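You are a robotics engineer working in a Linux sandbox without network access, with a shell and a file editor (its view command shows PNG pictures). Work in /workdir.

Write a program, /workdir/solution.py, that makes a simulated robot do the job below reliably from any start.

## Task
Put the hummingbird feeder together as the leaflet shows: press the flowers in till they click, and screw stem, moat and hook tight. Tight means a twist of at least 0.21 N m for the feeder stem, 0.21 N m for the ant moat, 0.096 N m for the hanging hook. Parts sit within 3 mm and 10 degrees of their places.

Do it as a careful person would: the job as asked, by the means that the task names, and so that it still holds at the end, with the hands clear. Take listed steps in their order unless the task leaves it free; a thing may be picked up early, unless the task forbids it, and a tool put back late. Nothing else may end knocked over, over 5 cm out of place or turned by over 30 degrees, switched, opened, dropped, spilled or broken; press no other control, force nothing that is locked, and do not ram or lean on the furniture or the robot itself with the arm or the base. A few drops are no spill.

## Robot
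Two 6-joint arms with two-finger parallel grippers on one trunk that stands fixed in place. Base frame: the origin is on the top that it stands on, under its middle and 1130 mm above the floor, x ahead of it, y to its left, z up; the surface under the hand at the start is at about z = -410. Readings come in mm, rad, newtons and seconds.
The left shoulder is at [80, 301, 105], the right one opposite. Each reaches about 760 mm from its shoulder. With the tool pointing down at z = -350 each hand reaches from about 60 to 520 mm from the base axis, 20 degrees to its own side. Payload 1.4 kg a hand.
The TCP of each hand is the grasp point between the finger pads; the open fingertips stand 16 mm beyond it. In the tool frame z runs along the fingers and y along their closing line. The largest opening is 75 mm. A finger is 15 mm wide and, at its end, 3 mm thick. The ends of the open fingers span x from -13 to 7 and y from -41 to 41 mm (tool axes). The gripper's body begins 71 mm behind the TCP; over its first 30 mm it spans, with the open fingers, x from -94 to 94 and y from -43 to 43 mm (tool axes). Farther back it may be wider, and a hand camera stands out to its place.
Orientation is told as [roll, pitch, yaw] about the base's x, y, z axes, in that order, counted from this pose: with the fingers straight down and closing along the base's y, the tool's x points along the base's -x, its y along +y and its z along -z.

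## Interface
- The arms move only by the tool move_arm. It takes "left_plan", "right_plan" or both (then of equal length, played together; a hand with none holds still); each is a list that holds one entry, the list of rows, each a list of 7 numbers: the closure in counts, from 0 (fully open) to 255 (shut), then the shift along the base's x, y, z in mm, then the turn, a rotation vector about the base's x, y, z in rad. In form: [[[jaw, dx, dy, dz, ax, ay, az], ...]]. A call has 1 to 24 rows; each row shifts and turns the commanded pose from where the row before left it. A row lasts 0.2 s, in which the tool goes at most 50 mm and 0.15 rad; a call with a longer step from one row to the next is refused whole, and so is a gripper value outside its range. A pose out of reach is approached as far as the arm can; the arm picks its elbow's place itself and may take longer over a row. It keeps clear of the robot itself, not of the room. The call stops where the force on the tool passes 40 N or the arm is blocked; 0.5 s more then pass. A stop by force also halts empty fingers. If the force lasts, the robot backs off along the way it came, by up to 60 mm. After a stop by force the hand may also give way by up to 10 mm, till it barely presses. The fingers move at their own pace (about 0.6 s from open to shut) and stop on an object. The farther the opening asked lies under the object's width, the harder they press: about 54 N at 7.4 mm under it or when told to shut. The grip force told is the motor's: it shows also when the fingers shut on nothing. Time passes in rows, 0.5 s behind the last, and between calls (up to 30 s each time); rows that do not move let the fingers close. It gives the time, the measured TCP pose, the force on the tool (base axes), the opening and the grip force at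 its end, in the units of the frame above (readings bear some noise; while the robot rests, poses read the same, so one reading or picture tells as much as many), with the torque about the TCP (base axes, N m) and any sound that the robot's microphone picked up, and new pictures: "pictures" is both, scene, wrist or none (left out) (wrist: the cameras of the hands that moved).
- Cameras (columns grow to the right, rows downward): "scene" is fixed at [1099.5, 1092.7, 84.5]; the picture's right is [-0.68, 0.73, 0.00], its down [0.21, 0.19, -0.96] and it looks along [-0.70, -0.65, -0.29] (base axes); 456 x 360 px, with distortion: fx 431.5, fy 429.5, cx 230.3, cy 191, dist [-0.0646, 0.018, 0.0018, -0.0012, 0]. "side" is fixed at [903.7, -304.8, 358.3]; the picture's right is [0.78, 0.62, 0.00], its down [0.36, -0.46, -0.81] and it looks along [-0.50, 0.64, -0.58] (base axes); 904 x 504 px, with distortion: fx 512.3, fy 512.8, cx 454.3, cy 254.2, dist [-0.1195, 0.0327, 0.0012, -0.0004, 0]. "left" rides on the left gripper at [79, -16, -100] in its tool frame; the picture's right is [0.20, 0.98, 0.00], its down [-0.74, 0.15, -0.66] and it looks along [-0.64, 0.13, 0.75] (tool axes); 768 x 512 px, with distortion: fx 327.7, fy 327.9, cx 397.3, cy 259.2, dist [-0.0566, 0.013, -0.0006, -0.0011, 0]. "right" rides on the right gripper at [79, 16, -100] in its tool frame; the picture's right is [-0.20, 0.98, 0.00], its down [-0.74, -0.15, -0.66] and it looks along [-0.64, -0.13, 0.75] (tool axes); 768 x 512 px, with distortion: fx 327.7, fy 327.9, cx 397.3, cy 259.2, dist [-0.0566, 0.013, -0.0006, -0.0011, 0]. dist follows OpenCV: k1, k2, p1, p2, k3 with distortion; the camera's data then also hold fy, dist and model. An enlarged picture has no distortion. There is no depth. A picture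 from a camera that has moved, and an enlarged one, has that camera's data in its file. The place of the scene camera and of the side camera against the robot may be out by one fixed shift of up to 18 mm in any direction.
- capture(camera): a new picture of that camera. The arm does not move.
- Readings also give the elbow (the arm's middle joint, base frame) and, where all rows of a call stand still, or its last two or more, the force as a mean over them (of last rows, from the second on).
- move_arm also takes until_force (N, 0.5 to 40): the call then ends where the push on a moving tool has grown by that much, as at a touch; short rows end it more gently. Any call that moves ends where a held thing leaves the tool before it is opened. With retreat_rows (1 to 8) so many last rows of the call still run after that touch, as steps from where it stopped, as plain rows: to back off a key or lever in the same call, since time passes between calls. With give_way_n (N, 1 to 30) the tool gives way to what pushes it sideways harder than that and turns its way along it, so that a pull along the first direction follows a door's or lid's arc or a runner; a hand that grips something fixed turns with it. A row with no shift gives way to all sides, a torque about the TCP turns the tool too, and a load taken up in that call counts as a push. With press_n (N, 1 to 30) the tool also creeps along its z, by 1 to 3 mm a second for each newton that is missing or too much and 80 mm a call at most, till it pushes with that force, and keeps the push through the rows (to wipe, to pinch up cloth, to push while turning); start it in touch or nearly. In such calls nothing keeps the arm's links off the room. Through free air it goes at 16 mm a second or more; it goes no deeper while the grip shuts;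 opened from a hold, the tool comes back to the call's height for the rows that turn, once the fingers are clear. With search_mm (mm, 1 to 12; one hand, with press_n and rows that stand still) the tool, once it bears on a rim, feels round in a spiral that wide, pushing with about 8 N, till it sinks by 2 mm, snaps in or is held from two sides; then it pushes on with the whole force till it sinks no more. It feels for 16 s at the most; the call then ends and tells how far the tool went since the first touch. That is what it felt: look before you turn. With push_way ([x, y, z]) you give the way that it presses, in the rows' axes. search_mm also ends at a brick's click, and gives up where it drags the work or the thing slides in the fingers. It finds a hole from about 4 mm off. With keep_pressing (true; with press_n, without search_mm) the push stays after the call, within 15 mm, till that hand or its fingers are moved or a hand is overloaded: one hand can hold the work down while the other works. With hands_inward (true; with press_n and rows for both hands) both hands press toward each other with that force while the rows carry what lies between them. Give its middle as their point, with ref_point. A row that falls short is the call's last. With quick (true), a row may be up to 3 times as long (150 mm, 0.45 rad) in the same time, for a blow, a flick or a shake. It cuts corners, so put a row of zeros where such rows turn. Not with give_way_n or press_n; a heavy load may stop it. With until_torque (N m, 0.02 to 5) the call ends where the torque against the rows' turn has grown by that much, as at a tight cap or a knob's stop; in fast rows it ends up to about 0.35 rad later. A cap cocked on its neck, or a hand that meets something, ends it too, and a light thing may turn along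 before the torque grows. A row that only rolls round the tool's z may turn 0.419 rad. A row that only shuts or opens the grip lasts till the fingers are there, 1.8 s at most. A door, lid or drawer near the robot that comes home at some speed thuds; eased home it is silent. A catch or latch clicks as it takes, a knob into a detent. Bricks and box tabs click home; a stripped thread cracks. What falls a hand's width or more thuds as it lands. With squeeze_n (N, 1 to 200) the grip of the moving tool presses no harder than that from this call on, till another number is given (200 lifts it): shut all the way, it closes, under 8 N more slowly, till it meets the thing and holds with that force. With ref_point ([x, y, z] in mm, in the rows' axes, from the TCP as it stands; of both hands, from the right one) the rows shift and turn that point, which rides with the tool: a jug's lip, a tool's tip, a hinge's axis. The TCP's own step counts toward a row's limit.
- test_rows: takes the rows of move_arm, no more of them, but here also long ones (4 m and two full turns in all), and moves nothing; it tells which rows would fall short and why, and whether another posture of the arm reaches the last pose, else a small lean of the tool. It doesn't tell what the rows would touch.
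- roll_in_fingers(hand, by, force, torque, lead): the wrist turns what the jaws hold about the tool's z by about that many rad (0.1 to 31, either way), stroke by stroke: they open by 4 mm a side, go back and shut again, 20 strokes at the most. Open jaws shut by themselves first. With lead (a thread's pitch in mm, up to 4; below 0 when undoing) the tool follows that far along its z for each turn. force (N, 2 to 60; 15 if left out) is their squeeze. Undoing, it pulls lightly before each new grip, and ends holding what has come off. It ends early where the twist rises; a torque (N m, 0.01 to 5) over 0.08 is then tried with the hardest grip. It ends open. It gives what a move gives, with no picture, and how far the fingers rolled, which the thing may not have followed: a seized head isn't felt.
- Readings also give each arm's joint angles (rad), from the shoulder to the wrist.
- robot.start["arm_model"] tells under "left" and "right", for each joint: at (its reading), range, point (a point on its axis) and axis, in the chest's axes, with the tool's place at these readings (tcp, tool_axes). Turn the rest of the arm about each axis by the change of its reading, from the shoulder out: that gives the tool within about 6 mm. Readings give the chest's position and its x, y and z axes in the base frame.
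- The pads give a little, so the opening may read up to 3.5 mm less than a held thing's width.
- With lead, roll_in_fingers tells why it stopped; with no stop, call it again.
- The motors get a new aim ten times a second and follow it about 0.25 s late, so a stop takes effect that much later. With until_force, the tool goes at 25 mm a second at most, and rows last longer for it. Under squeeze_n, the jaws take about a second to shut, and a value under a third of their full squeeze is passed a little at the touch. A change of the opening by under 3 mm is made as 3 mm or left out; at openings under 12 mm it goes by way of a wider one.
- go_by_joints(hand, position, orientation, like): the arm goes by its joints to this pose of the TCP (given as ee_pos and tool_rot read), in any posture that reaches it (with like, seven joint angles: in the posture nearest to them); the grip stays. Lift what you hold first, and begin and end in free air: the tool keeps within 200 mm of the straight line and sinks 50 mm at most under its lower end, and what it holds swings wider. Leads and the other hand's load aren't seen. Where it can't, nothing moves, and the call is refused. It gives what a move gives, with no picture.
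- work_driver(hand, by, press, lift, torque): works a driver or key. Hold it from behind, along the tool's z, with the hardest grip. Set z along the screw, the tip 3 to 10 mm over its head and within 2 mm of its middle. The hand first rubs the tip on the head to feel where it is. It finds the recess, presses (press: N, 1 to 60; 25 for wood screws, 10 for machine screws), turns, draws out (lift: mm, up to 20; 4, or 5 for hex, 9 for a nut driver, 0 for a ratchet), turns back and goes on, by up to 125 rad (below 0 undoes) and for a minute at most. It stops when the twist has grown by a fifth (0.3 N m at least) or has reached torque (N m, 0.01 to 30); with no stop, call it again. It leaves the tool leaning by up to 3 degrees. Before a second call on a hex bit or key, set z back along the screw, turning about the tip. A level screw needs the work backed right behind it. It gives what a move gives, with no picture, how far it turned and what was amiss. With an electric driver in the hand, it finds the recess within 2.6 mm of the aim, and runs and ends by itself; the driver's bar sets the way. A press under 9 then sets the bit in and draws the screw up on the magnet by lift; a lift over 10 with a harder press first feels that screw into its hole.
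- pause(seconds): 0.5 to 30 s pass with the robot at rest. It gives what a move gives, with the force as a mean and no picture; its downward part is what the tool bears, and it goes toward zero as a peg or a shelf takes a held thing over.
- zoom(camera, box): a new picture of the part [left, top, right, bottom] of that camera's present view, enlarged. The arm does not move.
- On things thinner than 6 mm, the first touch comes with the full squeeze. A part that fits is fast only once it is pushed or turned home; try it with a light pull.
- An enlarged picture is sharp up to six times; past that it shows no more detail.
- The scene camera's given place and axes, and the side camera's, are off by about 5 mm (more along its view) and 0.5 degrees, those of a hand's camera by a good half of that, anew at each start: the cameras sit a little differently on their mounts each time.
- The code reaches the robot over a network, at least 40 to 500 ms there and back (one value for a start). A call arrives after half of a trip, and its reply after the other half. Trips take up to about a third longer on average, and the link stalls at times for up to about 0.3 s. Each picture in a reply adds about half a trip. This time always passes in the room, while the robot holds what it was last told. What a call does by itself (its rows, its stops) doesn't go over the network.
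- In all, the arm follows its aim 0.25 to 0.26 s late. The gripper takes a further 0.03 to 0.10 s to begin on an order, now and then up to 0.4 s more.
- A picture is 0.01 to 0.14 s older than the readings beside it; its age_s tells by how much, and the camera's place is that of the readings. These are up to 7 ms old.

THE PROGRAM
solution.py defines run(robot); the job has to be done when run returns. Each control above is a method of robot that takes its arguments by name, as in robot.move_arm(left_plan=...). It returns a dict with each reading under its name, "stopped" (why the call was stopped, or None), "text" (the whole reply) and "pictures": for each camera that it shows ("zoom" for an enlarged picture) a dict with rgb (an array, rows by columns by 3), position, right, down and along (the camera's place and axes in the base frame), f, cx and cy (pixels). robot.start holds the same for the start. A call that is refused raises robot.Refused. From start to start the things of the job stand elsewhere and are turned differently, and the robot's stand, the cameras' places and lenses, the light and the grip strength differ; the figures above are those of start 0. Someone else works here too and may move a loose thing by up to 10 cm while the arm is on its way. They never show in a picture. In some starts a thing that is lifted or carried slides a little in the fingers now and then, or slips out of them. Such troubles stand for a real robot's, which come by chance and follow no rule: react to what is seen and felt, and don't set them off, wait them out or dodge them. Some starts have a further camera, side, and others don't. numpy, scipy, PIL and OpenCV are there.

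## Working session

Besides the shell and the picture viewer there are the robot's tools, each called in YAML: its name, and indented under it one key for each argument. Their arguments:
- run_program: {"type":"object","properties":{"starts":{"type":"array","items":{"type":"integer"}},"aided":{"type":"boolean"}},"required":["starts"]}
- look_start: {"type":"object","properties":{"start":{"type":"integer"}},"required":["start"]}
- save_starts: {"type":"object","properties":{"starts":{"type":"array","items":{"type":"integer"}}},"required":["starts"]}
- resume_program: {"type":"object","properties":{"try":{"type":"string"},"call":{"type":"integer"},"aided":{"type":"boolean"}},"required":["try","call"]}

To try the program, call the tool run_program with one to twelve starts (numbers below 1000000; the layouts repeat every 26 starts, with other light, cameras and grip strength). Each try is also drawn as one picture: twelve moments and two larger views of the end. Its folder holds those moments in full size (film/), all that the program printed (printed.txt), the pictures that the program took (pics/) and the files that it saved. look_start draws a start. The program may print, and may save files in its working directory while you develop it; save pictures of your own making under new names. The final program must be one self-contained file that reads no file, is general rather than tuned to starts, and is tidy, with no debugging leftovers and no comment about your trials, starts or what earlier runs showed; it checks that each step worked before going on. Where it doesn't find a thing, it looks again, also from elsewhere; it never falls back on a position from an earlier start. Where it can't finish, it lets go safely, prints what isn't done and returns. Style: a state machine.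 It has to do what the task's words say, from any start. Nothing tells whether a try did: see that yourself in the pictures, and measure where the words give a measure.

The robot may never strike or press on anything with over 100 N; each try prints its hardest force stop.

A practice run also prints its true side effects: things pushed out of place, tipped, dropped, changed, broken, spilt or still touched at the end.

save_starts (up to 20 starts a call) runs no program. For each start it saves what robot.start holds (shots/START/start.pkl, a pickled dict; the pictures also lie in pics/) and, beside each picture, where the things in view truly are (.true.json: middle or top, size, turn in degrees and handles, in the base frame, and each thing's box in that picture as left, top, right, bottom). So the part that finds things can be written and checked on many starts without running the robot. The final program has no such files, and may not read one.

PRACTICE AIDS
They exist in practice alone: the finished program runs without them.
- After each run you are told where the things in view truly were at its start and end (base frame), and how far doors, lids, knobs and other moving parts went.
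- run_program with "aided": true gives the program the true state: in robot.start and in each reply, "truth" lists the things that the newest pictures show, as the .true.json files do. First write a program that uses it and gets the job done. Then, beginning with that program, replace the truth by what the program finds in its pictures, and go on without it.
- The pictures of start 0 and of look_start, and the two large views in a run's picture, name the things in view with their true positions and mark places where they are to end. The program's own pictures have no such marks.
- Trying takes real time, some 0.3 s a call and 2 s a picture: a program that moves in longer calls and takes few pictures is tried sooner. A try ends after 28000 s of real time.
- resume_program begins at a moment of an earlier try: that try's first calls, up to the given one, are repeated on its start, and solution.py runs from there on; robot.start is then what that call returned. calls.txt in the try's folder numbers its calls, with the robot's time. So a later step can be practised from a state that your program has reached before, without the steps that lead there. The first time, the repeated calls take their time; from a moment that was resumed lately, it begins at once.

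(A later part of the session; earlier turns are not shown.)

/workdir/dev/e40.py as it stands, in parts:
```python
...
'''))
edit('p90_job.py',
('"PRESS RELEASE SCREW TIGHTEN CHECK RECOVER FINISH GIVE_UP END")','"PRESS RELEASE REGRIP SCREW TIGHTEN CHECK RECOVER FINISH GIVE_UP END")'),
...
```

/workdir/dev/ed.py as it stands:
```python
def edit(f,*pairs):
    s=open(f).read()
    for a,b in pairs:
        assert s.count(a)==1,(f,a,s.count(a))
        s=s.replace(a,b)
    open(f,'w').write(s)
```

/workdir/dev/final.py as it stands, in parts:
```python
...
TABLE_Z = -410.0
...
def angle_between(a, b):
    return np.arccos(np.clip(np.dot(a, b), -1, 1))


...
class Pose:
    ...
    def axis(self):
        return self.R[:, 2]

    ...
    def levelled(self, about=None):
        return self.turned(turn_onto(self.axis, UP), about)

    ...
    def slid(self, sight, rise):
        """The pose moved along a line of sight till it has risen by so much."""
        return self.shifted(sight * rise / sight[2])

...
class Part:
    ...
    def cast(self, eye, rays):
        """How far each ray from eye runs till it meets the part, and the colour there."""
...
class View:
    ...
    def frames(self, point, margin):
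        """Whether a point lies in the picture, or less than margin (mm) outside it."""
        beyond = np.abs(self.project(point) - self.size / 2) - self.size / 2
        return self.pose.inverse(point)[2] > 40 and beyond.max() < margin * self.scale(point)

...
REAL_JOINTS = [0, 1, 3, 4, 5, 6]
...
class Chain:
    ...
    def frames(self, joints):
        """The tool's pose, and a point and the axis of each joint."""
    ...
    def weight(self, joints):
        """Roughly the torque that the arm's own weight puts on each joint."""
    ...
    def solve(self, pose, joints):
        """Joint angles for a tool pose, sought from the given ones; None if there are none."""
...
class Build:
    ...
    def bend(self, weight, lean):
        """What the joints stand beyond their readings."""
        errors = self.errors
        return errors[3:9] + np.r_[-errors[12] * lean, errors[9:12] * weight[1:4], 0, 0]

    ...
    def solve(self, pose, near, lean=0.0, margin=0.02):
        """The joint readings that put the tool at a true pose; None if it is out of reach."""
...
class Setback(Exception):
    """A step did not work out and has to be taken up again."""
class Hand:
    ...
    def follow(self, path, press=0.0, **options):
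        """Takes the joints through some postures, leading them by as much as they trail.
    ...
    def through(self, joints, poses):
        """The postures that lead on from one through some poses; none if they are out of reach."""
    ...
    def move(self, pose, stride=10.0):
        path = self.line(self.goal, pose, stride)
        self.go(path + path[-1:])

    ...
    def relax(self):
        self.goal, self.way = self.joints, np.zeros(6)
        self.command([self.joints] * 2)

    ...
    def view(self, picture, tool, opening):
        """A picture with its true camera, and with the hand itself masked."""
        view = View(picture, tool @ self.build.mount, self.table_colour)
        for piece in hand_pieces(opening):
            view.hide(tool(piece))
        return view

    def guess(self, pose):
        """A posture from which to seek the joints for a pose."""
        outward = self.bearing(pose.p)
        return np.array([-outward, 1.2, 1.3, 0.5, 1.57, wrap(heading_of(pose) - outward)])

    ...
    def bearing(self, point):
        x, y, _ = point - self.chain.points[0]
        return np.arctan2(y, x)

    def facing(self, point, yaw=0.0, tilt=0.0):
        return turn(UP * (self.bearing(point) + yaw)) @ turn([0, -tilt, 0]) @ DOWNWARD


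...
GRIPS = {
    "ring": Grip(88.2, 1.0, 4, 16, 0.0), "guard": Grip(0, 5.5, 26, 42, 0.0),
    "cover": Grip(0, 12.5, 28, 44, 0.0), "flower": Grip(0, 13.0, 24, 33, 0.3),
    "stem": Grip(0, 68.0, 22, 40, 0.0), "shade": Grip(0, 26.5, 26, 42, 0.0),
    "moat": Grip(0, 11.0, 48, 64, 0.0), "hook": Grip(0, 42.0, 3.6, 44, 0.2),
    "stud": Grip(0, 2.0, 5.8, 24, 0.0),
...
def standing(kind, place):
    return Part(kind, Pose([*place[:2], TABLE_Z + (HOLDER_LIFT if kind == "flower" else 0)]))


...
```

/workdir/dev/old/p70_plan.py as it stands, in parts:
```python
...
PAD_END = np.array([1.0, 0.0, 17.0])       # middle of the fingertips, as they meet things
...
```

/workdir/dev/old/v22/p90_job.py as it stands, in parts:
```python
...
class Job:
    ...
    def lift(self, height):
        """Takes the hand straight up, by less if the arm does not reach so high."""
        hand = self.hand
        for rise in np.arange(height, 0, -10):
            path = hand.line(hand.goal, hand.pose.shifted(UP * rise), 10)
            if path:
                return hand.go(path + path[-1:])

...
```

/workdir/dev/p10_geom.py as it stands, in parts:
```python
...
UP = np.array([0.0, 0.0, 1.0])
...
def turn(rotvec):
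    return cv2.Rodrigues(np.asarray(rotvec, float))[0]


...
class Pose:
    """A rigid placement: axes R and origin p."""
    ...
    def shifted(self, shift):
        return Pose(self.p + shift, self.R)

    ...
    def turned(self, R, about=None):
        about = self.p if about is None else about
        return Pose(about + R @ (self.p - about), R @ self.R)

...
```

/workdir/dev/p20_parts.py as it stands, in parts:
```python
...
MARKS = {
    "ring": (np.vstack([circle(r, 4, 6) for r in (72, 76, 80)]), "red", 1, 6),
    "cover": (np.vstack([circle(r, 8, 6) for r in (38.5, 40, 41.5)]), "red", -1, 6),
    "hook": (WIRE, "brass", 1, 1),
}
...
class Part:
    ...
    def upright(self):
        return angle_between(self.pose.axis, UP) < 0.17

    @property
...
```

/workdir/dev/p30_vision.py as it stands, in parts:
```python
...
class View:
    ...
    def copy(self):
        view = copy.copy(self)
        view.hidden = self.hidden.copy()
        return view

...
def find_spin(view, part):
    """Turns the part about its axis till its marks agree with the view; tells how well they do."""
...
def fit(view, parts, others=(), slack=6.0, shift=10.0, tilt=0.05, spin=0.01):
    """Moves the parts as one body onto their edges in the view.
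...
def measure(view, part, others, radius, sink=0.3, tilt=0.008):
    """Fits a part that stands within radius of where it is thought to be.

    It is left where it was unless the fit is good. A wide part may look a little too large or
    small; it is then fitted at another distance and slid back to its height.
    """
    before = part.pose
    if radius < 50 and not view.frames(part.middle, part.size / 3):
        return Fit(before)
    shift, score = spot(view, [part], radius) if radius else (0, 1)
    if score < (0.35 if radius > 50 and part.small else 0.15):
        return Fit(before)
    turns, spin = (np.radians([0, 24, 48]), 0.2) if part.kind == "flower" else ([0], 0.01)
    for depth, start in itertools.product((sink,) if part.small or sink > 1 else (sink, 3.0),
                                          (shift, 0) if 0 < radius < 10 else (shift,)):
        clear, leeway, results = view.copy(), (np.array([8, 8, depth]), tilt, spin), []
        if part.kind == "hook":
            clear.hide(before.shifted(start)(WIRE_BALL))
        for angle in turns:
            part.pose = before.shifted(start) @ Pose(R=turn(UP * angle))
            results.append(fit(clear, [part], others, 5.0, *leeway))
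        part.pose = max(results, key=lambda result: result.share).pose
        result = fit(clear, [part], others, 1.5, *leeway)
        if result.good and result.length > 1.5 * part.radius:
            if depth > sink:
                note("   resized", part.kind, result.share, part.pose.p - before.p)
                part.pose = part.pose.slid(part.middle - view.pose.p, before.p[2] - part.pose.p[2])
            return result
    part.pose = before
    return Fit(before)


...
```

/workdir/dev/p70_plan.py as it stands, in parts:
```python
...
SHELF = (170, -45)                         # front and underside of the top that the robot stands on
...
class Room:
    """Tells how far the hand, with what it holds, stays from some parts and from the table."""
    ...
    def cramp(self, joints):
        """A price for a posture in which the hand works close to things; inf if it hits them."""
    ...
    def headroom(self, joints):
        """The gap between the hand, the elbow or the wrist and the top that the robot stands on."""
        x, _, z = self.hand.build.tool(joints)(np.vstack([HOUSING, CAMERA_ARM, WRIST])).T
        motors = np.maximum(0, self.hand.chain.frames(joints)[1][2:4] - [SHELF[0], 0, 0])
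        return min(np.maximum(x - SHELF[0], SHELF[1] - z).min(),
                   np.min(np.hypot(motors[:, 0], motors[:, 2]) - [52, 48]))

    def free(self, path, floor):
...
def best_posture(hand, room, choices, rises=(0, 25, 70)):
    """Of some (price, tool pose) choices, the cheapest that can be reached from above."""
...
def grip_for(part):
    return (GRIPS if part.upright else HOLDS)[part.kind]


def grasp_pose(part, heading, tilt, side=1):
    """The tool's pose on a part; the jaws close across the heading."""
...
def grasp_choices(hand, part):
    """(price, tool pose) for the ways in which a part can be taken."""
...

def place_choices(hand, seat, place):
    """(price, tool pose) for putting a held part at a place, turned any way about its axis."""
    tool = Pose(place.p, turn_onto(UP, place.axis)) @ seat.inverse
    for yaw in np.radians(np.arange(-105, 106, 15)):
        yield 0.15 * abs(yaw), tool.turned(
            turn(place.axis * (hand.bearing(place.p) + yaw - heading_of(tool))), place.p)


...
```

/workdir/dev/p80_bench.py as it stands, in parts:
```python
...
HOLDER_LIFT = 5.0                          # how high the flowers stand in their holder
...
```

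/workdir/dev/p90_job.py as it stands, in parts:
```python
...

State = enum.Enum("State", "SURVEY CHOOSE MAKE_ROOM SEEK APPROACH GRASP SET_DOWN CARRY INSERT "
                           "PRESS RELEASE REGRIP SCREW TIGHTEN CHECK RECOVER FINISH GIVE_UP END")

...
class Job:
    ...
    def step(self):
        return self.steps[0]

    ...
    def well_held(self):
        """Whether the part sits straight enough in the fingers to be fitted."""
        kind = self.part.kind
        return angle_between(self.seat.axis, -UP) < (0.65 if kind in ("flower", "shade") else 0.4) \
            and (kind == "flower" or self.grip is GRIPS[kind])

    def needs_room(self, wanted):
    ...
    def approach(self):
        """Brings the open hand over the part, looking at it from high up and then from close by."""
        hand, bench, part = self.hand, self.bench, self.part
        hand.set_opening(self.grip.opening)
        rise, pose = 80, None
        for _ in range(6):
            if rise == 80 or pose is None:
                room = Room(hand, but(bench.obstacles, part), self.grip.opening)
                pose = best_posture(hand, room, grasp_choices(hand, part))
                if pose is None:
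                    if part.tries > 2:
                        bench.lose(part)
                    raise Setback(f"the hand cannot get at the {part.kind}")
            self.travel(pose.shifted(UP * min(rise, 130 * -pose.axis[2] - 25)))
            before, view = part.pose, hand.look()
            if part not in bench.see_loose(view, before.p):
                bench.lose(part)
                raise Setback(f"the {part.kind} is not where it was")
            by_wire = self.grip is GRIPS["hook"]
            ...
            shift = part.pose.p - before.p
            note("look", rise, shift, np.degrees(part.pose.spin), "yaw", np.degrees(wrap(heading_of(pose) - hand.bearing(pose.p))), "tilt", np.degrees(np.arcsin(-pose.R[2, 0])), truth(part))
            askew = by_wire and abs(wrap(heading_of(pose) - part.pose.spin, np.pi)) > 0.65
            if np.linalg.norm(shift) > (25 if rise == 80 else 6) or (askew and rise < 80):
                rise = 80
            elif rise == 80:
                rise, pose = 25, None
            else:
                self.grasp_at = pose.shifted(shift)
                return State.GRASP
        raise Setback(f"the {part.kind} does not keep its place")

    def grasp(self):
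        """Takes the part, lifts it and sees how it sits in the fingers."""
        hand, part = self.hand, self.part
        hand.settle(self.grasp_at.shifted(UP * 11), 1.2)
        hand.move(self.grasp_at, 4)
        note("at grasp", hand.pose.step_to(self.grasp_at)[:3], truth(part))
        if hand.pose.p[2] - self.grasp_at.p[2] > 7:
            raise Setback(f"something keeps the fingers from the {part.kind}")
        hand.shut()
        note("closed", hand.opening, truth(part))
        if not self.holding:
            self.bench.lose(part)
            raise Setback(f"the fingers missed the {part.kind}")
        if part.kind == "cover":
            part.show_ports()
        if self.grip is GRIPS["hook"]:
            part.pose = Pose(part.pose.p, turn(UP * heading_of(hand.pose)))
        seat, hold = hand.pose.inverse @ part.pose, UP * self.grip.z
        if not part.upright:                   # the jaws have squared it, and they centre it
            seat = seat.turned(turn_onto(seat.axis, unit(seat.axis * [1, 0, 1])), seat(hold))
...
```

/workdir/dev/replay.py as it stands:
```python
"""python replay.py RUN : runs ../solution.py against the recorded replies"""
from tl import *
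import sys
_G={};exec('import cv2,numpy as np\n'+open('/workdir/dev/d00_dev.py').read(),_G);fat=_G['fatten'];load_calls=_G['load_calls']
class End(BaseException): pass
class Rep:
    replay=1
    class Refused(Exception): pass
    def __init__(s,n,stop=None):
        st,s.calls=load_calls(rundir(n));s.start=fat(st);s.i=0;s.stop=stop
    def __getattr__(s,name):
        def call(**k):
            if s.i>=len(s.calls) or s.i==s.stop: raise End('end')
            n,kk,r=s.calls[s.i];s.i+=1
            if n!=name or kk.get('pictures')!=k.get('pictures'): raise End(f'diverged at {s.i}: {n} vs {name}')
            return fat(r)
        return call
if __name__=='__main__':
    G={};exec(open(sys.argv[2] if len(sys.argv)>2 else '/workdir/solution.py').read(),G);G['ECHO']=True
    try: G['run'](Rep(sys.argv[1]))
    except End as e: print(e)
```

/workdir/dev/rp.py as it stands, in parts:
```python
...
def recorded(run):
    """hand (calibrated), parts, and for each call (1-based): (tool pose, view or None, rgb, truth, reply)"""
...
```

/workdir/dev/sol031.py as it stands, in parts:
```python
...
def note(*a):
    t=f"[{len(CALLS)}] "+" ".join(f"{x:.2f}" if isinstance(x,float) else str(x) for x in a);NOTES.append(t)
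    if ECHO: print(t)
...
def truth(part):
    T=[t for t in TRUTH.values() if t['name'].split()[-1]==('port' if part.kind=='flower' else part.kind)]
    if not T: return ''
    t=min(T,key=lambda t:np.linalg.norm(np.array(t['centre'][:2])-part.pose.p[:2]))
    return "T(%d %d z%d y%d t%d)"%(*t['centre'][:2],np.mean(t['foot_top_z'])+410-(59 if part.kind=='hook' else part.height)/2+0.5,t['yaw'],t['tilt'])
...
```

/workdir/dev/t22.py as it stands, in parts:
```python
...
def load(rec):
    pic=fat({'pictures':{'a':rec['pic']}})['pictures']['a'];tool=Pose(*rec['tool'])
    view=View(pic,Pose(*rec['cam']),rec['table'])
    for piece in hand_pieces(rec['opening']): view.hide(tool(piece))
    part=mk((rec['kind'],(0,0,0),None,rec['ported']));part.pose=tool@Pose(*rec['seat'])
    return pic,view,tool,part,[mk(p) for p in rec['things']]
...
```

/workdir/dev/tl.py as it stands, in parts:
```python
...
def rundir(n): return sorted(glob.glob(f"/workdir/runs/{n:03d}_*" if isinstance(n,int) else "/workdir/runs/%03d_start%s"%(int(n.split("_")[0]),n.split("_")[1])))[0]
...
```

View /workdir/runs/036_start6/film.png

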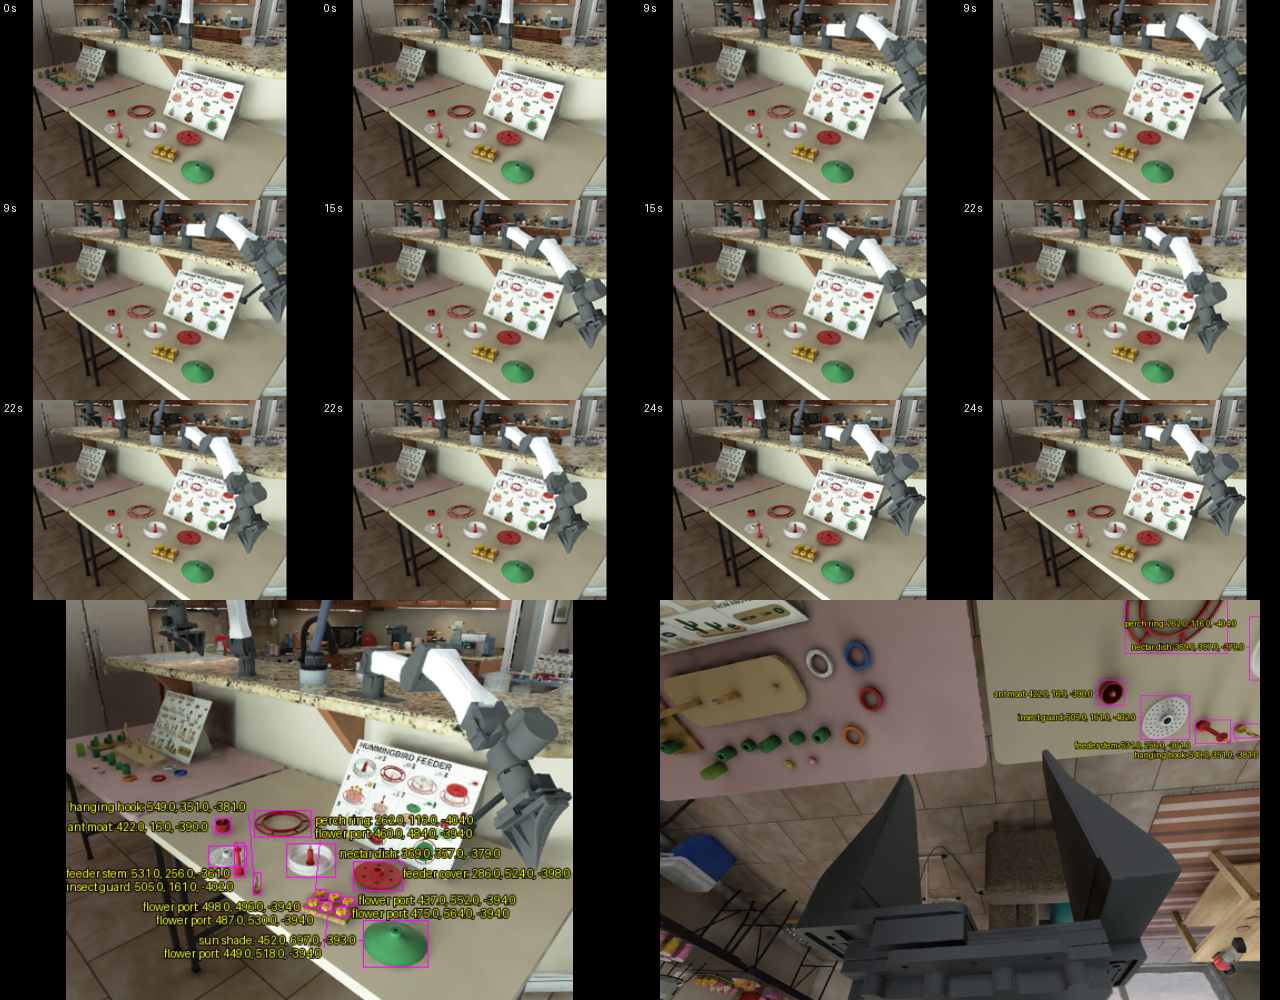

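```bash
cd /workdir/dev; cat > t56.py <<'EOF'
import pickle,glob,collections,re,sys,numpy as np
kinds=collections.Counter()
for d in sorted(glob.glob('/workdir/runs/0[23]*/calls.pkl')):
    try: st,calls,*_=pickle.load(open(d,'rb'))
    except Exception as e: continue
    run=d.split('/')[-2];L=[];low=(999,)
    for i,(n,k,r) in enumerate(calls):
        for l in r.get('text','').split('\n'):
            if not l.startswith(('left_','right_','chest','t:')): kinds[re.sub(r'-?[\d.]+','#',l)[:110]]+=1
            if 'leant' in l or 'struck' in l or 'ramm' in l: L.append((i+1,l,r['left_elbow']))
        e=r.get('left_elbow')
        if e and 'left_joint angles' in r:
            h=np.hypot(max(0,e[0]-170),max(0,e[2]))
            if h<low[0]: low=(round(h),e,i+1)
    if L: print(run,len(L),L[:3])
    if int(run[:3])>=31 and low[0]<90: print('   ',run,low)
for k,v in kinds.most_common(40): print(v,k)
EOF
python3 t56.py | cut -c1-330
```

```text
023_start12 1 [(694, 'the left forearm leant on something, up to 4 N', [314.0, 319.9, 225.9])]
023_start15 30 [(535, 'the left forearm leant on something, up to 9 N', [199.8, 537.9, 42.0]), (536, 'the left forearm leant on something, up to 9 N', [199.8, 537.9, 42.0]), (537, 'the left forearm leant on something, up to 9 N', [200.9, 538.1, 43.0])]
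023_start24 9 [(523, 'the left forearm leant on something, up to 9 N', [204.0, 534.1, 36.9]), (524, 'the left forearm leant on something, up to 9 N', [204.9, 534.0, 37.0]), (525, 'the left forearm leant on something, up to 8 N', [206.1, 534.0, 37.9])]
024_start104 3 [(308, 'the left forearm leant on something, up to 14 N', [175.9, 535.1, 211.0]), (310, 'the left forearm leant on something, up to 12 N', [175.9, 533.9, 212.0]), (311, 'the left forearm leant on something, up to 10 N', [294.1, 156.9, 176.0])]
024_start107 3 [(247, 'the left forearm leant on something, up to 5 N', [164.2, 543.9, 202.1]), (249, 'the left forearm leant on something, up to 4 N', [164.2, 543.9, 202.1]), (250, 'the left forearm leant on something, up to 4 N', [329.2, 219.8, 149.0])]
024_start108 3 [(246, 'the left forearm leant on something, up to 17 N', [164.0, 548.0, 192.2]), (248, 'the left forearm leant on something, up to 15 N', [164.0, 548.0, 192.2]), (249, 'the left forearm leant on something, up to 14 N', [326.8, 218.0, 156.1])]
024_start111 3 [(238, 'the left forearm leant on something, up to 15 N', [161.0, 548.0, 196.0]), (240, 'the left forearm leant on something, up to 14 N', [161.0, 548.0, 196.0]), (241, 'the left forearm leant on something, up to 13 N', [323.0, 204.9, 156.0])]
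025_start12 9 [(425, 'the left forearm leant on something, up to 31 N', [180.8, 543.9, 182.0]), (427, 'the left forearm leant on something, up to 29 N', [180.8, 543.9, 182.0]), (428, 'the left forearm leant on something, up to 28 N', [267.9, 475.1, 184.0])]
025_start20 9 [(400, 'the left forearm leant on something, up to 6 N', [180.0, 529.9, 216.0]), (402, 'the left forearm leant on something, up to 6 N', [180.0, 529.9, 216.0]), (403, 'the left forearm leant on something, up to 5 N', [238.0, 508.0, 179.1])]
025_start6 14 [(538, 'the left forearm leant on something, up to 11 N', [174.0, 537.0, 207.9]), (560, 'the left forearm leant on something, up to 38 N', [167.8, 540.1, 208.7]), (562, 'the left forearm leant on something, up to 35 N', [167.8, 540.1, 208.7])]
026_start130 24 [(287, 'the left forearm leant on something, up to 7 N', [318.9, 386.0, 179.0]), (621, 'the left forearm leant on something, up to 8 N', [301.1, 380.8, 227.0]), (622, 'the left forearm leant on something, up to 10 N', [300.1, 379.9, 228.0])]
027_start192 9 [(520, 'the left forearm leant on something, up to 5 N', [285.0, 362.0, 260.9]), (522, 'the left forearm leant on something, up to 33 N', [294.9, 363.9, 245.1]), (526, 'the left forearm leant on something, up to 20 N', [277.9, 362.1, 270.0])]
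    031_start220 (72, [235.1, 511.0, 31.9], 573)
    031_start222 (67, [228.1, 517.1, 34.0], 747)
    031_start240 (89, [253.1, 494.0, 31.1], 618)
    031_start243 (67, [218.9, 526.8, 45.9], 528)
    031_start246 (76, [236.0, 511.0, 37.0], 542)
    031_start249 (70, [200.9, 543.0, 63.1], 590)
    031_start253 (78, [210.0, 537.9, 67.0], 701)
    031_start255 (68, [235.1, 96.0, 18.3], 652)
    031_start256 (75, [194.0, 548.1, 70.8], 640)
    031_start265 (74, [218.9, 529.9, 55.9], 595)
    032_start271 (73, [216.0, 532.0, 56.1], 603)
    032_start273 (64, [205.0, 538.0, 53.2], 588)
    032_start274 (68, [227.8, 517.0, 36.0], 717)
    032_start279 (77, [209.8, 538.0, 66.0], 553)
    032_start281 (67, [234.9, 94.9, 18.1], 598)
    032_start283 (62, [217.0, 527.0, 41.0], 665)
    032_start286 (75, [221.9, 526.7, 54.0], 765)
    032_start289 (73, [215.9, 531.9, 57.0], 583)
    032_start292 (89, [252.9, 106.1, 32.0], 592)
    032_start295 (69, [219.0, 528.0, 48.0], 561)
    032_start298 (77, [236.0, 512.2, 39.1], 659)
    033_start300 (66, [233.0, 506.2, 18.1], 554)
    033_start301 (69, [201.0, 542.0, 62.1], 541)
    033_start302 (79, [245.9, 497.0, 23.1], 545)
    033_start303 (74, [193.9, 548.1, 69.9], 548)
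    033_start304 (66, [209.3, 535.9, 53.0], 591)
    033_start305 (76, [209.8, 536.9, 65.0], 564)
    033_start306 (70, [204.1, 540.9, 61.0], 577)
    033_start307 (70, [235.9, 93.9, 22.8], 571)
    033_start308 (75, [194.0, 548.2, 71.0], 559)
    033_start309 (62, [220.0, 524.0, 37.2], 602)
    033_start310 (81, [244.0, 502.0, 32.1], 543)
    033_start311 (63, [208.1, 534.9, 50.1], 548)
    034_start312 (74, [221.9, 527.2, 52.9], 664)
    034_start314 (66, [192.0, 547.1, 62.0], 568)
    034_start315 (73, [214.9, 531.9, 57.1], 560)
    034_start316 (61, [197.8, 542.9, 54.0], 602)
    034_start317 (69, [234.9, 507.0, 23.0], 585)
    034_start318 (89, [252.9, 495.0, 33.1], 549)
    034_start319 (67, [196.9, 545.0, 60.9], 591)
    034_start320 (62, [206.1, 537.0, 50.9], 562)
    034_start321 (67, [219.0, 526.9, 45.9], 554)
    034_start322 (84, [246.2, 502.1, 35.0], 554)
    034_start323 (72, [215.9, 532.1, 54.9], 573)
    035_start352 (66, [227.9, 516.0, 31.8], 685)
    035_start354 (78, [245.0, 497.0, 22.0], 657)
    035_start355 (75, [195.1, 547.9, 71.0], 618)
    035_start356 (67, [208.9, 536.0, 55.1], 631)
    035_start357 (73, [239.0, 96.8, 23.0], 453)
    035_start358 (70, [204.0, 540.0, 61.2], 665)
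    035_start360 (77, [195.0, 547.9, 73.1], 674)
    035_start361 (62, [220.1, 523.1, 36.0], 758)
    035_start362 (80, [244.0, 502.0, 30.0], 585)
    035_start363 (65, [209.1, 536.0, 51.8], 596)
036_start6 3 [(5, 'the left upper arm leant on something, up to 13 N', [164.1, 560.9, 67.9]), (6, 'the left upper arm leant on something, up to 15 N', [164.0, 561.1, 67.0]), (7, 'the left upper arm leant on something, up to 15 N', [166.9, 562.9, 115.0])]
    036_start6 (67, [164.0, 561.1, 67.0], 6)
107824 left joints allow a turn about the tool's z of: [#, #]
22081 taken
4874 # times; it has an f, cx and cy of its own
2380 stopped in row # (left hand): the force on the tool changed by as much as was asked; the commanded pose now li
1655 stops so far: #, the hardest at # N
726 heard: snap
682 hardest press of base, trunk or arm so far: # N
422 stopped in row # (left hand): the torque grew by the amount asked; the commanded pose is now the measured one
402 stops so far: #
140 right joints allow a turn about the tool's z of: [#, #]
117 the left forearm leant on something, up to # N
36 heard: thud
17 stopped in row # (left hand): the held thing left the tool; the commanded pose is now the measured one
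14 stopped in row # (left hand): the force on the tool passed its limit at # N (the readings are from after the s
4 heard: thud, thud
4 stopped in row # (left hand): the arm was blocked (forearm on something outside); the commanded pose is now th
3 the left upper arm leant on something, up to # N
2 stopped in row # (left hand): the arm was blocked; the commanded pose is now the measured one
1 heard: pop
1 heard: thud, thud, thud
```

```bash
cd /workdir/dev; ls ../runs/*/cal.pkl | wc -l; cat > t57.py <<'EOF'
from rp import *
import glob,os
from multiprocessing import Pool
def job(run):
    try:
        import io,contextlib
        with contextlib.redirect_stdout(io.StringIO()): H,P,C,get=recorded(run)
    except Exception as e: return run,None
    calls=pickle.load(open(rundir(run)+'/calls.pkl','rb'))[1]
    if run=='25_6': calls=pickle.load(open(rundir('36_6')+'/calls.pkl','rb'))[1]
    out=[]
    for n,k,r in calls:
        if 'left_joint angles' not in r: continue
        j=np.array(r['left_joint angles'])[REAL_JOINTS]
        e=H.chain.frames(j)[1][2]
        if np.hypot(max(0,e[0]-170),max(0,e[2]))>95: continue
        t=H.chain.frames(j+H.build.bend(H.chain.weight(j),0))[1][2]
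        out.append((*e,*t,*H.build.stand(t),j[2],'leant' in r['text']))
    return run,(H.build.errors,np.array(out))
runs=['25_6','23_15','23_24']+['%d_%d'%(r,s) for r,s in [(34,316),(34,320),(34,314),(34,319),(33,309),(33,311),(33,303),(33,308),(33,304),(33,301),(32,283),(32,273),(35,361),(35,355),(31,256)]]
with Pool(6) as p: R=p.map(job,runs)
for run,d in R:
    if d is None: print(run,'x');continue
    e,o=d
    if not len(o): print(run,'none');continue
    h=np.hypot(np.maximum(0,o[:,3]-170),o[:,5]);i=h.argmin()
    print(run,'err',(e[:6]*[1,1e3,1e3,1e3,1e3,1e3]).round(),'read',o[i,:3].round(),'bent',o[i,3:6].round(),'stand',o[i,6:9].round(),'h',h[i].round(),'elb',o[i,9].round(2),'leant',o[i,10],o[:,10].sum())
EOF
nproc; timeout 550 python3 t57.py 2>&1 | tail -20
```

```text
33
2
25_6 err [ -1.  -7. -19.   0.  19. -15.] read [164. 561.  67.] bent [164. 561.  61.] stand [164. 561.  61.] h 61.0 elb 0.5 leant 1.0 2.0
23_15 err [ -2.  -5. -24.   0.  16.  -8.] read [200. 538.  42.] bent [199. 537.  37.] stand [200. 537.  37.] h 47.0 elb 0.61 leant 1.0 29.0
23_24 err [  0.  -6. -19.  -0.  17. -13.] read [204. 535.  38.] bent [203. 533.  32.] stand [204. 533.  33.] h 46.0 elb 0.63 leant 1.0 8.0
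34_316 err [  1.  -7. -17.  -0.  11. -10.] read [198. 543.  54.] bent [198. 542.  50.] stand [198. 542.  51.] h 57.0 elb 0.82 leant 0.0 0.0
34_320 err [ -0. -10. -26.  -0.  22.  -8.] read [206. 537.  51.] bent [205. 536.  45.] stand [206. 536.  46.] h 57.0 elb 0.76 leant 0.0 0.0
34_314 err [  1.  -7. -13.   0.  18. -16.] read [192. 547.  62.] bent [192. 547.  57.] stand [192. 547.  58.] h 61.0 elb 0.89 leant 0.0 0.0
34_319 err [  0.  -7. -17.  -0.   7.   3.] read [197. 545.  61.] bent [197. 544.  58.] stand [197. 544.  60.] h 64.0 elb 0.92 leant 0.0 0.0
33_309 err [  4.  -5. -21.   0.  16.  -5.] read [220. 524.  38.] bent [219. 523.  33.] stand [220. 523.  39.] h 59.0 elb 0.7 leant 0.0 0.0
33_311 err [  1.  -7. -18.  -0.  11. -10.] read [208. 535.  50.] bent [208. 535.  46.] stand [208. 535.  48.] h 59.0 elb 0.81 leant 0.0 0.0
33_303 err [ -3.  -6. -14.  -0.   4.   3.] read [195. 548.  70.] bent [194. 547.  69.] stand [194. 547.  66.] h 73.0 elb 0.96 leant 0.0 0.0
33_308 err [ -1. -11. -16.   0.   6.   1.] read [194. 548.  71.] bent [194. 548.  69.] stand [194. 548.  67.] h 73.0 elb 0.97 leant 0.0 0.0
33_304 err [  3.  -6. -21.   0.  18.  -3.] read [209. 536.  53.] bent [208. 535.  48.] stand [208. 535.  53.] h 61.0 elb 0.89 leant 0.0 0.0
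33_301 err [ -1.  -4. -22.   0.  17.  -5.] read [201. 542.  62.] bent [201. 542.  57.] stand [201. 542.  58.] h 64.0 elb 0.88 leant 0.0 0.0
32_283 err [  4.  -5. -21.  -0.  15.  -6.] read [217. 527.  41.] bent [216. 526.  36.] stand [217. 526.  42.] h 58.0 elb 0.74 leant 0.0 0.0
32_273 err [ -1.  -9. -20.   0.  14.  -6.] read [205. 538.  53.] bent [205. 537.  49.] stand [205. 537.  49.] h 60.0 elb 0.82 leant 0.0 0.0
35_361 err [  4.  -5. -22.   0.  18.  -5.] read [220. 523.  36.] bent [219. 522.  30.] stand [220. 522.  37.] h 58.0 elb 0.69 leant 0.0 0.0
35_355 err [ -2.  -8. -13.   0.   6.  -0.] read [195. 548.  71.] bent [194. 547.  69.] stand [194. 547.  67.] h 73.0 elb 0.97 leant 0.0 0.0
31_256 err [ -1. -10. -16.  -0.   7.  -2.] read [195. 548.  71.] bent [195. 547.  68.] stand [194. 547.  67.] h 73.0 elb 0.97 leant 0.0 0.0
```

```bash
cd /workdir/dev; cat p10_geom.py | sed -n 1,118p | grep -n -A6 -E "def (turned|but|slid|levelled)"; cat ed.py; python3 - <<'EOF'
from ed import edit
edit('p70_plan.py',
('''        motors = np.maximum(0, self.hand.chain.frames(joints)[1][2:4] - [SHELF[0], 0, 0])
        return min(np.maximum(x - SHELF[0], SHELF[1] - z).min(),
                   np.min(np.hypot(motors[:, 0], motors[:, 2]) - [52, 48]))
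''','''        ahead, _, above = np.maximum(0, self.hand.chain.frames(joints)[1][2:4] - [SHELF[0], 0, 0]).T
        return min(np.maximum(x - SHELF[0], SHELF[1] - z).min(),
                   np.min(np.hypot(ahead, above) - [52, 48]), above[0] + 0.9 * ahead[0] - 63)
'''),
('''def place_choices(hand, seat, place):''','''def touch_choices(hand, part):
    """(price, tool pose) for setting both open fingertips on the near side of a wide part."""
    for yaw, tilt, share in itertools.product(np.radians(range(-30, 46, 15)),
                                              np.radians(range(20, 51, 5)), (0.55, 0.7, 0.85)):
        R = hand.facing(part.pose.p, yaw, tilt)
        point = part.pose.p + UP * 100 - share * part.radius * np.cross(R[:, 1], UP)
        drop = part.cast(point + R[:, 1] * grip_for(part).opening / 2, -UP[None])[0][0]
        if np.isfinite(drop):
            yield share + 0.3 * abs(yaw), Pose(point - UP * drop - R @ PAD_END, R)


def place_choices(hand, seat, place):'''))
edit('p90_job.py',
('''State = enum.Enum("State", "SURVEY CHOOSE MAKE_ROOM SEEK APPROACH GRASP SET_DOWN CARRY INSERT "
                           "PRESS RELEASE REGRIP SCREW TIGHTEN CHECK RECOVER FINISH GIVE_UP END")''',
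'''State = enum.Enum("State", "SURVEY CHOOSE MAKE_ROOM SEEK APPROACH DRAW_NEAR GRASP SET_DOWN CARRY "
                           "INSERT PRESS RELEASE REGRIP SCREW TIGHTEN CHECK RECOVER FINISH GIVE_UP "
                           "END")'''),
('''                pose = best_posture(hand, room, grasp_choices(hand, part))
                if pose is None:
''','''                pose, then = best_posture(hand, room, grasp_choices(hand, part)), State.GRASP
                if pose is None and part.upright and not part.small:
                    pose = best_posture(hand, room, touch_choices(hand, part))
                    then = State.DRAW_NEAR
                if pose is None:
'''),
('''                self.grasp_at = pose.shifted(shift)
                return State.GRASP
        raise Setback(f"the {part.kind} does not keep its place")
''','''                self.grasp_at = pose.shifted(shift)
                return then
        raise Setback(f"the {part.kind} does not keep its place")

    def draw_near(self):
        """Presses on a wide part that is too far off to be grasped, and slides it round and in."""
        hand, part, pose = self.hand, self.part, self.grasp_at
        hand.move(pose, 3)
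        outward = hand.bearing(pose.p)
        inward = turn(UP * outward) @ [-40, 0, 0]
        path = hand.through(hand.goal, [
            pose.shifted(share * inward).turned(turn(-UP * share * outward / 5), hand.chain.points[0])
            for share in np.linspace(0, 1, 20)])
        note("  touch", hand.pose.p - pose.p, truth(part))
        hand.follow([hand.goal] * 3 + path, press=10)
        note("  drawn", hand.pose.p - pose.p, hand.push, truth(part))
        hand.relax()
        part.pose = part.pose.shifted((hand.pose.p - pose.p) * [1, 1, 0])
        hand.lift(45)
        note("  left", part.pose.p, truth(part))
        self.setbacks += 1
        return State.CHOOSE
'''))
EOF
cat > t58.py <<'EOF'
from rp import *
import sys,time,glob,json
from multiprocessing import Pool
H,P,C,get=recorded('33_300')
def ok(xy):
    p=standing('shade',xy);room=Room(H,[],42)
    def some(ch): 
        for _,pose in ch:
            j=H.build.solve(pose,H.guess(pose),margin=0.12)
            if j is not None and np.isfinite(room.cramp(j)): return True
        return False
    out=H.bearing(p.pose.p)
    if some((0,grasp_pose(p,out+np.radians(y),np.radians(t))) for y in (15,0,30,45) for t in (40,45,35,30,20,50)): return 'g'
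    return 't' if some(sorted(touch_choices(H,p),key=lambda c:-c[0])) else '.'
X=range(220,541,20)
def row(y): return '%d '%y+' '.join(ok(np.array([x,y,0.])) for x in X)
with Pool(2) as p: print('\n'.join(p.map(row,range(760,851,15))))
p=standing('shade',[264,815.]);print(best_posture(H,Room(H,[],42),touch_choices(H,p)).p)
EOF
time python3 t58.py
```

```text
63:def but(things, *left_out):
64-    return [thing for thing in things if thing not in left_out]
65-
66-
67-def circle(radius, z, count):
68-    angles = np.arange(count) * 2 * np.pi / count
69-    return np.c_[radius * np.cos(angles), radius * np.sin(angles), np.full(count, z)]
--
99:    def levelled(self, about=None):
100-        return self.turned(turn_onto(self.axis, UP), about)
101-
102-    def shifted(self, shift):
103-        return Pose(self.p + shift, self.R)
104-
105:    def slid(self, sight, rise):
106-        """The pose moved along a line of sight till it has risen by so much."""
107-        return self.shifted(sight * rise / sight[2])
108-
109:    def turned(self, R, about=None):
110-        about = self.p if about is None else about
111-        return Pose(about + R @ (self.p - about), R @ self.R)
112-
113-    def nudged(self, step):
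114-        return Pose(self.p + step[:3], turn(step[3:]) @ self.R)
115-
def edit(f,*pairs):
    s=open(f).read()
    for a,b in pairs:
        assert s.count(a)==1,(f,a,s.count(a))
        s=s.replace(a,b)
    open(f,'w').write(s)
760 g g g g g g g g g g g t t . . . .
775 g g g g g g g g g t t t . . . . .
790 t t t t t t t t t t t . . . . . .
805 . . . . t t t t . . . . . . . . .
820 . . . . . . . . . . . . . . . . .
835 . . . . . . . . . . . . . . . . .
850 . . . . . . . . . . . . . . . . .Traceback (most recent call last):
  File "/workdir/dev/t58.py", line 18, in <module>
    p=standing('shade',[264,815.]);print(best_posture(H,Room(H,[],42),touch_choices(H,p)).p)
                                         ^^^^^^^^^^^^^^^^^^^^^^^^^^^^^^^^^^^^^^^^^^^^^^^^^^
AttributeError: 'NoneType' object has no attribute 'p'

real	0m29.823s
user	0m50.963s
sys	0m0.200s
```

```bash
cd /workdir/dev; cp old/v35/p70_plan.py old/v35/p90_job.py .; for f in p[0-9][0-9]_*.py; do cmp $f old/v35/$f; done; grep -n "upright" p[0-9]*.py | cut -c1-150; grep -n "measure(" p[0-9]*.py | cut -c1-150; cat t51.py; cat t27.py; sed -n 60,98p p60_survey.py
```

```text
p20_parts.py:104:    def upright(self):
p35_tumbled.py:87:    """Measures anew a part that does not stand upright; tells whether it is still there."""
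p70_plan.py:116:    return (GRIPS if part.upright else HOLDS)[part.kind]
p70_plan.py:124:    if part.upright:
p70_plan.py:144:        for tilt in np.radians(np.arange(-15 if part.upright else -40, 61, 5)):
p70_plan.py:147:                if part.upright:
p80_bench.py:82:        if part.upright:
p80_bench.py:98:        """Seeks the unseen parts of a kind, standing upright anywhere; tells if any is found."""
p80_bench.py:111:        if part.upright and any(np.linalg.norm((socket.middle - part.middle)[:2]) < 9
p80_bench.py:135:        upright = [part for part in near if part.upright]
p80_bench.py:136:        seen = [part for part in upright if measure(view, part, but(self.things, part), 8).good]
p80_bench.py:139:        seen += self.seek_near(view, but(upright, *seen))
p80_bench.py:140:        seen += [part for part in but(near, *upright)
p90_job.py:94:        """The tool's pose that has the part upright at a height over its place, or beside that."""
p90_job.py:185:        """The postures that roll the upright hand about the part from one heading to another."""
p90_job.py:243:            part.tries, not self.bench.lies_on_feeder(part), not part.upright, part.pose.p[0]))
p90_job.py:352:        if not part.upright:                   # the jaws have squared it, and they centre it
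p90_job.py:361:        """Puts a badly held part down within easy reach, as upright as may be, to take it anew."""
p30_vision.py:242:def measure(view, part, others, radius, sink=0.3, tilt=0.008):
p30_vision.py:286:        if score > 0.35 and measure(view, trial, known, 0, **leeway).good:
p60_survey.py:87:            fits = {part.kind: measure(view, part, but(parts, part), radius, sink, tilt)
p80_bench.py:123:            if measure(view.without(known), trial, known, NUDGE).good:
p80_bench.py:136:        seen = [part for part in upright if measure(view, part, but(self.things, part), 8).good]
p90_job.py:171:            result = measure(view, trial, but(bench.things, part), 0, 0.05, 0.03)
from rp import *
import sys
run,at=sys.argv[1],int(sys.argv[2])
G=program(False)
r=Rep(run)
m0,s0,f0=G['measure'],G['spot'],G['fit']
on=lambda: r.i in (at-2,at)
def measure(view,part,*a,**k):
    if on(): print(r.i,'measure',part.kind,part.pose.p.round(1),a[1:])
    return m0(view,part,*a,**k)
def spot(*a,**k):
    res=s0(*a,**k)
    if on(): print('    spot',res)
    if r.i>at: sys.exit()
    return res
def fit(view,parts,*a,**k):
    res=f0(view,parts,*a,**k)
    if on(): print('    fit',round(res.share,2),round(res.length),res.pose.p.round(1),round(np.degrees(res.pose.spin)))
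    return res
G['measure'],G['spot'],G['fit']=measure,spot,fit
G['run'](r)
"""exact replay: does a program make the very same calls as recorded?"""
import sys
from replay import *
class Strict(Rep):
    def __getattr__(s,name):
        def call(**k):
            if s.i>=len(s.calls): raise End('end')
            n,kk,r=s.calls[s.i];s.i+=1
            if n!=name or kk!=k: raise End(f'differs at {s.i}: {n} {name}')
            return fat(r)
        return call
G={};exec(open(sys.argv[2]).read(),G);r=Strict(sys.argv[1])
try: G['run'](r);print('same',r.i,len(r.calls))
except End as e: print(e)
        view = View(picture, hand.build.mount, hand.table_colour)
        for side in (-1, 1):
            point = (FINGERTIP + [0, hand.opening / 2, 0]) * [1, side, 1]
            pixel = find_fingertip(view, point)
            if pixel is not None:
                tips.append((view, point, pixel))
    return tips


def survey(hand):
    """Looks over the table and learns the arm's errors; returns the views and the larger parts."""
    hand.table_colour = table_colour(shot_view(hand, visit(hand, OVERVIEW[2])))
    tips = see_fingertips(hand)
    shots = [visit(hand, outlook) for outlook in CLOSE_UPS]
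    tips += see_fingertips(hand)
    shots += [visit(hand, outlook) for outlook in OVERVIEW]
    if len(tips) < 4:
        raise Setback("the fingertips cannot be made out")
    views = [shot_view(hand, shot) for shot in shots[len(CLOSE_UPS):]]
    parts = [Part(kind, Pose([0, 0, TABLE_Z])) for kind in LANDMARKS]
    places = {part.kind: part.pose.p for part in parts
              if search(views, part, [], sink=8, tilt=0.03)}
    for radius, sink, tilt in ((40, 8, 0.03), (8, 2, 0.01), (8, 2, 0.01)):
        surveys = []
        for shot in shots:
            view = shot_view(hand, shot)
            parts = [Part(kind, Pose(place)) for kind, place in places.items()]
            fits = {part.kind: measure(view, part, but(parts, part), radius, sink, tilt)
                    for part in parts}
            fits = {kind: result for kind, result in fits.items() if result.share > 0.65}
            if fits:
                surveys.append((shot[1], shot[2], view.pose, fits))
        if len(surveys) < 6:
            raise Setback("too few of the parts are in sight")
        hand.build, measured = calibrate(hand.build, surveys, tips, places)
        places |= measured
        note("survey", [len(s[3]) for s in surveys], len(tips))
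    return ([shot_view(hand, shot) for shot in shots[::-1]],
            [standing(kind, place) for kind, place in places.items()])
```

```bash
cd /workdir/dev; python3 - <<'EOF'
from ed import edit
edit('p20_parts.py',('''        return angle_between(self.pose.axis, UP) < 0.17
''','''        return angle_between(self.pose.axis, UP) < min(0.17, 4.5 / self.radius)
'''))
edit('p30_vision.py',('''    It is left where it was unless the fit is good. A wide part may look a little too large or
    small; it is then fitted at another distance and slid back to its height.
''','''    It is left where it was unless the fit is good. A wide part may lean on something, or look a
    little too large or small; it is then fitted more freely and slid back to its height.
'''),
('''    for depth, start in itertools.product((sink,) if part.small or sink > 1 else (sink, 3.0),
                                          (shift, 0) if 0 < radius < 10 else (shift,)):
        clear, leeway, results = view.copy(), (np.array([8, 8, depth]), tilt, spin), []
''','''    freedoms = [(sink, tilt)] + ([] if part.small or sink > 1 else [(3.0, 0.1)])
    for (depth, lean), start in itertools.product(freedoms,
                                                  (shift, 0) if 0 < radius < 10 else (shift,)):
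        clear, leeway, results = view.copy(), (np.array([8, 8, depth]), lean, spin), []
'''),
('''                note("   resized", part.kind, result.share, part.pose.p - before.p)
                part.pose = part.pose.slid(part.middle - view.pose.p, before.p[2] - part.pose.p[2])
''','''                note("   resized", part.kind, result.share, part.pose.p - before.p, np.degrees(part.pose.axis[:2]), part.lowest - before.p[2])
                foot = part.pose.p[2] if part.upright else part.lowest
                part.pose = part.pose.slid(part.middle - view.pose.p, before.p[2] - foot)
'''))
edit('p80_bench.py',('''        if part.upright:
            part.pose = part.pose.levelled(part.middle)
            if part.kind in MARKS:
                find_spin(view, part)
            if part.kind == "flower" and abs(part.pose.p[2] - TABLE_Z - HOLDER_LIFT) < 2:
                self.holder = [standing("socket", part.pose.p)] + [
                    old for old in self.holder if np.linalg.norm(old.pose.p - part.pose.p) > 20]
''','''        if part.upright:
            part.pose = part.pose.levelled(part.middle)
            if part.kind == "flower" and abs(part.pose.p[2] - TABLE_Z - HOLDER_LIFT) < 2:
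                self.holder = [standing("socket", part.pose.p)] + [
                    old for old in self.holder if np.linalg.norm(old.pose.p - part.pose.p) > 20]
        if part.kind in MARKS and (part.upright or not part.small):
            find_spin(view, part)
'''))
edit('p90_job.py',('''            and (kind == "flower" or self.grip is GRIPS[kind])
''','''            and (self.grip is GRIPS[kind] or not self.step.twist)
'''))
EOF
cat > t59.py <<'EOF'
from rp import *
H,P,C,get=recorded('35_359')
known=[p for k,p in P.items() if k!='ring']
for i in [i for i in range(69,135) if C[i][2].get('pictures')]:
    v,rgb,tool=get(i);p=standing('ring',[278,222.])
    p.pose=p.pose.shifted([5,-4,0]);r=measure(v,p,known,8)
    print(i,r.good,round(r.share,2),(p.pose.p-UP*TABLE_Z).round(1),np.degrees(p.pose.axis[:2]).round(1))
print([t for t in C[88][3] if 'ring' in t['name']])
EOF
python3 t59.py | cut -c1-250
```

```text
[0] calibrated 0.94 0.50
[0] survey [1, 2, 5, 4, 3, 5, 4, 3, 5, 4, 5, 5, 7, 5, 2] 12
[0] calibrated 0.88 0.49
[0] survey [1, 2, 5, 4, 4, 5, 4, 3, 5, 4, 6, 5, 7, 5, 2] 12
[0] calibrated 0.88 0.47
[0] survey [1, 2, 5, 4, 4, 5, 4, 3, 5, 4, 6, 5, 7, 5, 2] 12
73 True 0.61 [273.6 220.    0.4] [-0.1 -1.1]
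75 True 0.76 [274.1 217.3   0.1] [-0.2 -0.3]
77 False 0.0 [283. 218.   0.] [0. 0.]
79 False 0.0 [283. 218.   0.] [0. 0.]
81 False 0.0 [283. 218.   0.] [0. 0.]
86 False 0.0 [283. 218.   0.] [0. 0.]
88 False 0.0 [283. 218.   0.] [0. 0.]
95 True 0.63 [272.5 218.5   0.4] [-0.1 -0.8]
97 True 0.72 [274.7 218.6   0.2] [-0.  -0.4]
99 False 0.0 [283. 218.   0.] [0. 0.]
101 False 0.0 [283. 218.   0.] [0. 0.]
103 False 0.0 [283. 218.   0.] [0. 0.]
108 False 0.0 [283. 218.   0.] [0. 0.]
110 False 0.0 [283. 218.   0.] [0. 0.]
118 True 0.56 [274.3 219.4   0.5] [-0.3 -1.2]
120 True 0.77 [273.9 216.2   0.1] [-0.1 -0.2]
122 False 0.0 [283. 218.   0.] [0. 0.]
124 False 0.0 [283. 218.   0.] [0. 0.]
126 False 0.0 [283. 218.   0.] [0. 0.]
131 False 0.0 [283. 218.   0.] [0. 0.]
133 False 0.0 [283. 218.   0.] [0. 0.]
[{'name': 'perch ring', 'centre': [278.0, 222.0, -395.0], 'size': [180.0, 180.0, 11.0], 'yaw': 121.0, 'tilt': 6, 'foot_top_z': [-413.0, -377.0]}]
```

```bash
cd /workdir/dev; cp old/v35/p30_vision.py .; cat > t59.py <<'EOF'
from rp import *
H,P,C,get=recorded('35_359')
known=[p for k,p in P.items() if k!='ring']
for i in [73,75,77,86,88,108,110,131,133,153,155]:
    v,rgb,tool=get(i);o=[]
    for slack,z in ((10,0),(18,0),(12,8)):
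        p=standing('ring',[272,216.]);p.pose=p.pose.slid(p.middle-v.pose.p,z)
        r=fit(v,[p],known,slack,10,0.15);r=fit(v,[p],known,3,5,0.05)
        o.append('%.2f %s %s %.0f'%(r.share,(p.pose.p-UP*TABLE_Z).round(),np.degrees(p.pose.axis[:2]).round(),p.lowest-TABLE_Z))
    print(i,' | '.join(o))
EOF
python3 t59.py | cut -c1-250
```

```text
73 0.80 [273. 216.   9.] [-2. -6.] -1 | 0.79 [273. 216.   9.] [-2. -6.] -1 | 0.80 [273. 216.   9.] [-2. -6.] -0
75 0.96 [272. 217.  14.] [ 2. -5.] 5 | 0.96 [272. 217.  13.] [ 2. -5.] 5 | 0.96 [272. 217.  14.] [ 2. -5.] 5
77 0.96 [270. 217.  16.] [-1. -6.] 5 | 0.96 [270. 217.  15.] [-1. -6.] 5 | 0.95 [270. 217.  17.] [-0. -7.] 6
86 0.38 [273. 216.   3.] [4. 1.] -3 | 0.97 [274. 217.   9.] [-3. -5.] -0 | 0.97 [274. 217.   9.] [-3. -5.] -0
88 0.36 [273. 217.   5.] [0. 0.] 4 | 0.95 [273. 217.   9.] [-3. -5.] -0 | 0.95 [273. 217.   9.] [-3. -5.] -0
108 0.37 [273. 216.   3.] [4. 0.] -4 | 0.97 [274. 217.   8.] [-3. -5.] -0 | 0.97 [274. 217.   8.] [-3. -5.] -0
110 0.36 [273. 217.   4.] [ 1. -1.] 1 | 0.94 [273. 217.   8.] [-3. -5.] -0 | 0.94 [273. 217.   8.] [-3. -5.] -0
131 0.39 [273. 216.   3.] [4. 1.] -3 | 0.97 [274. 217.   8.] [-3. -5.] -0 | 0.97 [274. 217.   8.] [-3. -5.] -0
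133 0.96 [273. 217.   8.] [-3. -5.] -0 | 0.96 [273. 217.   8.] [-3. -5.] -0 | 0.96 [273. 217.   8.] [-3. -5.] -0
153 0.38 [273. 216.   3.] [4. 1.] -3 | 0.96 [274. 217.   8.] [-3. -5.] -0 | 0.96 [274. 217.   8.] [-3. -5.] -0
155 0.95 [273. 217.   8.] [-3. -5.] -0 | 0.95 [273. 217.   8.] [-3. -5.] -0 | 0.95 [273. 217.   8.] [-3. -5.] -0
```

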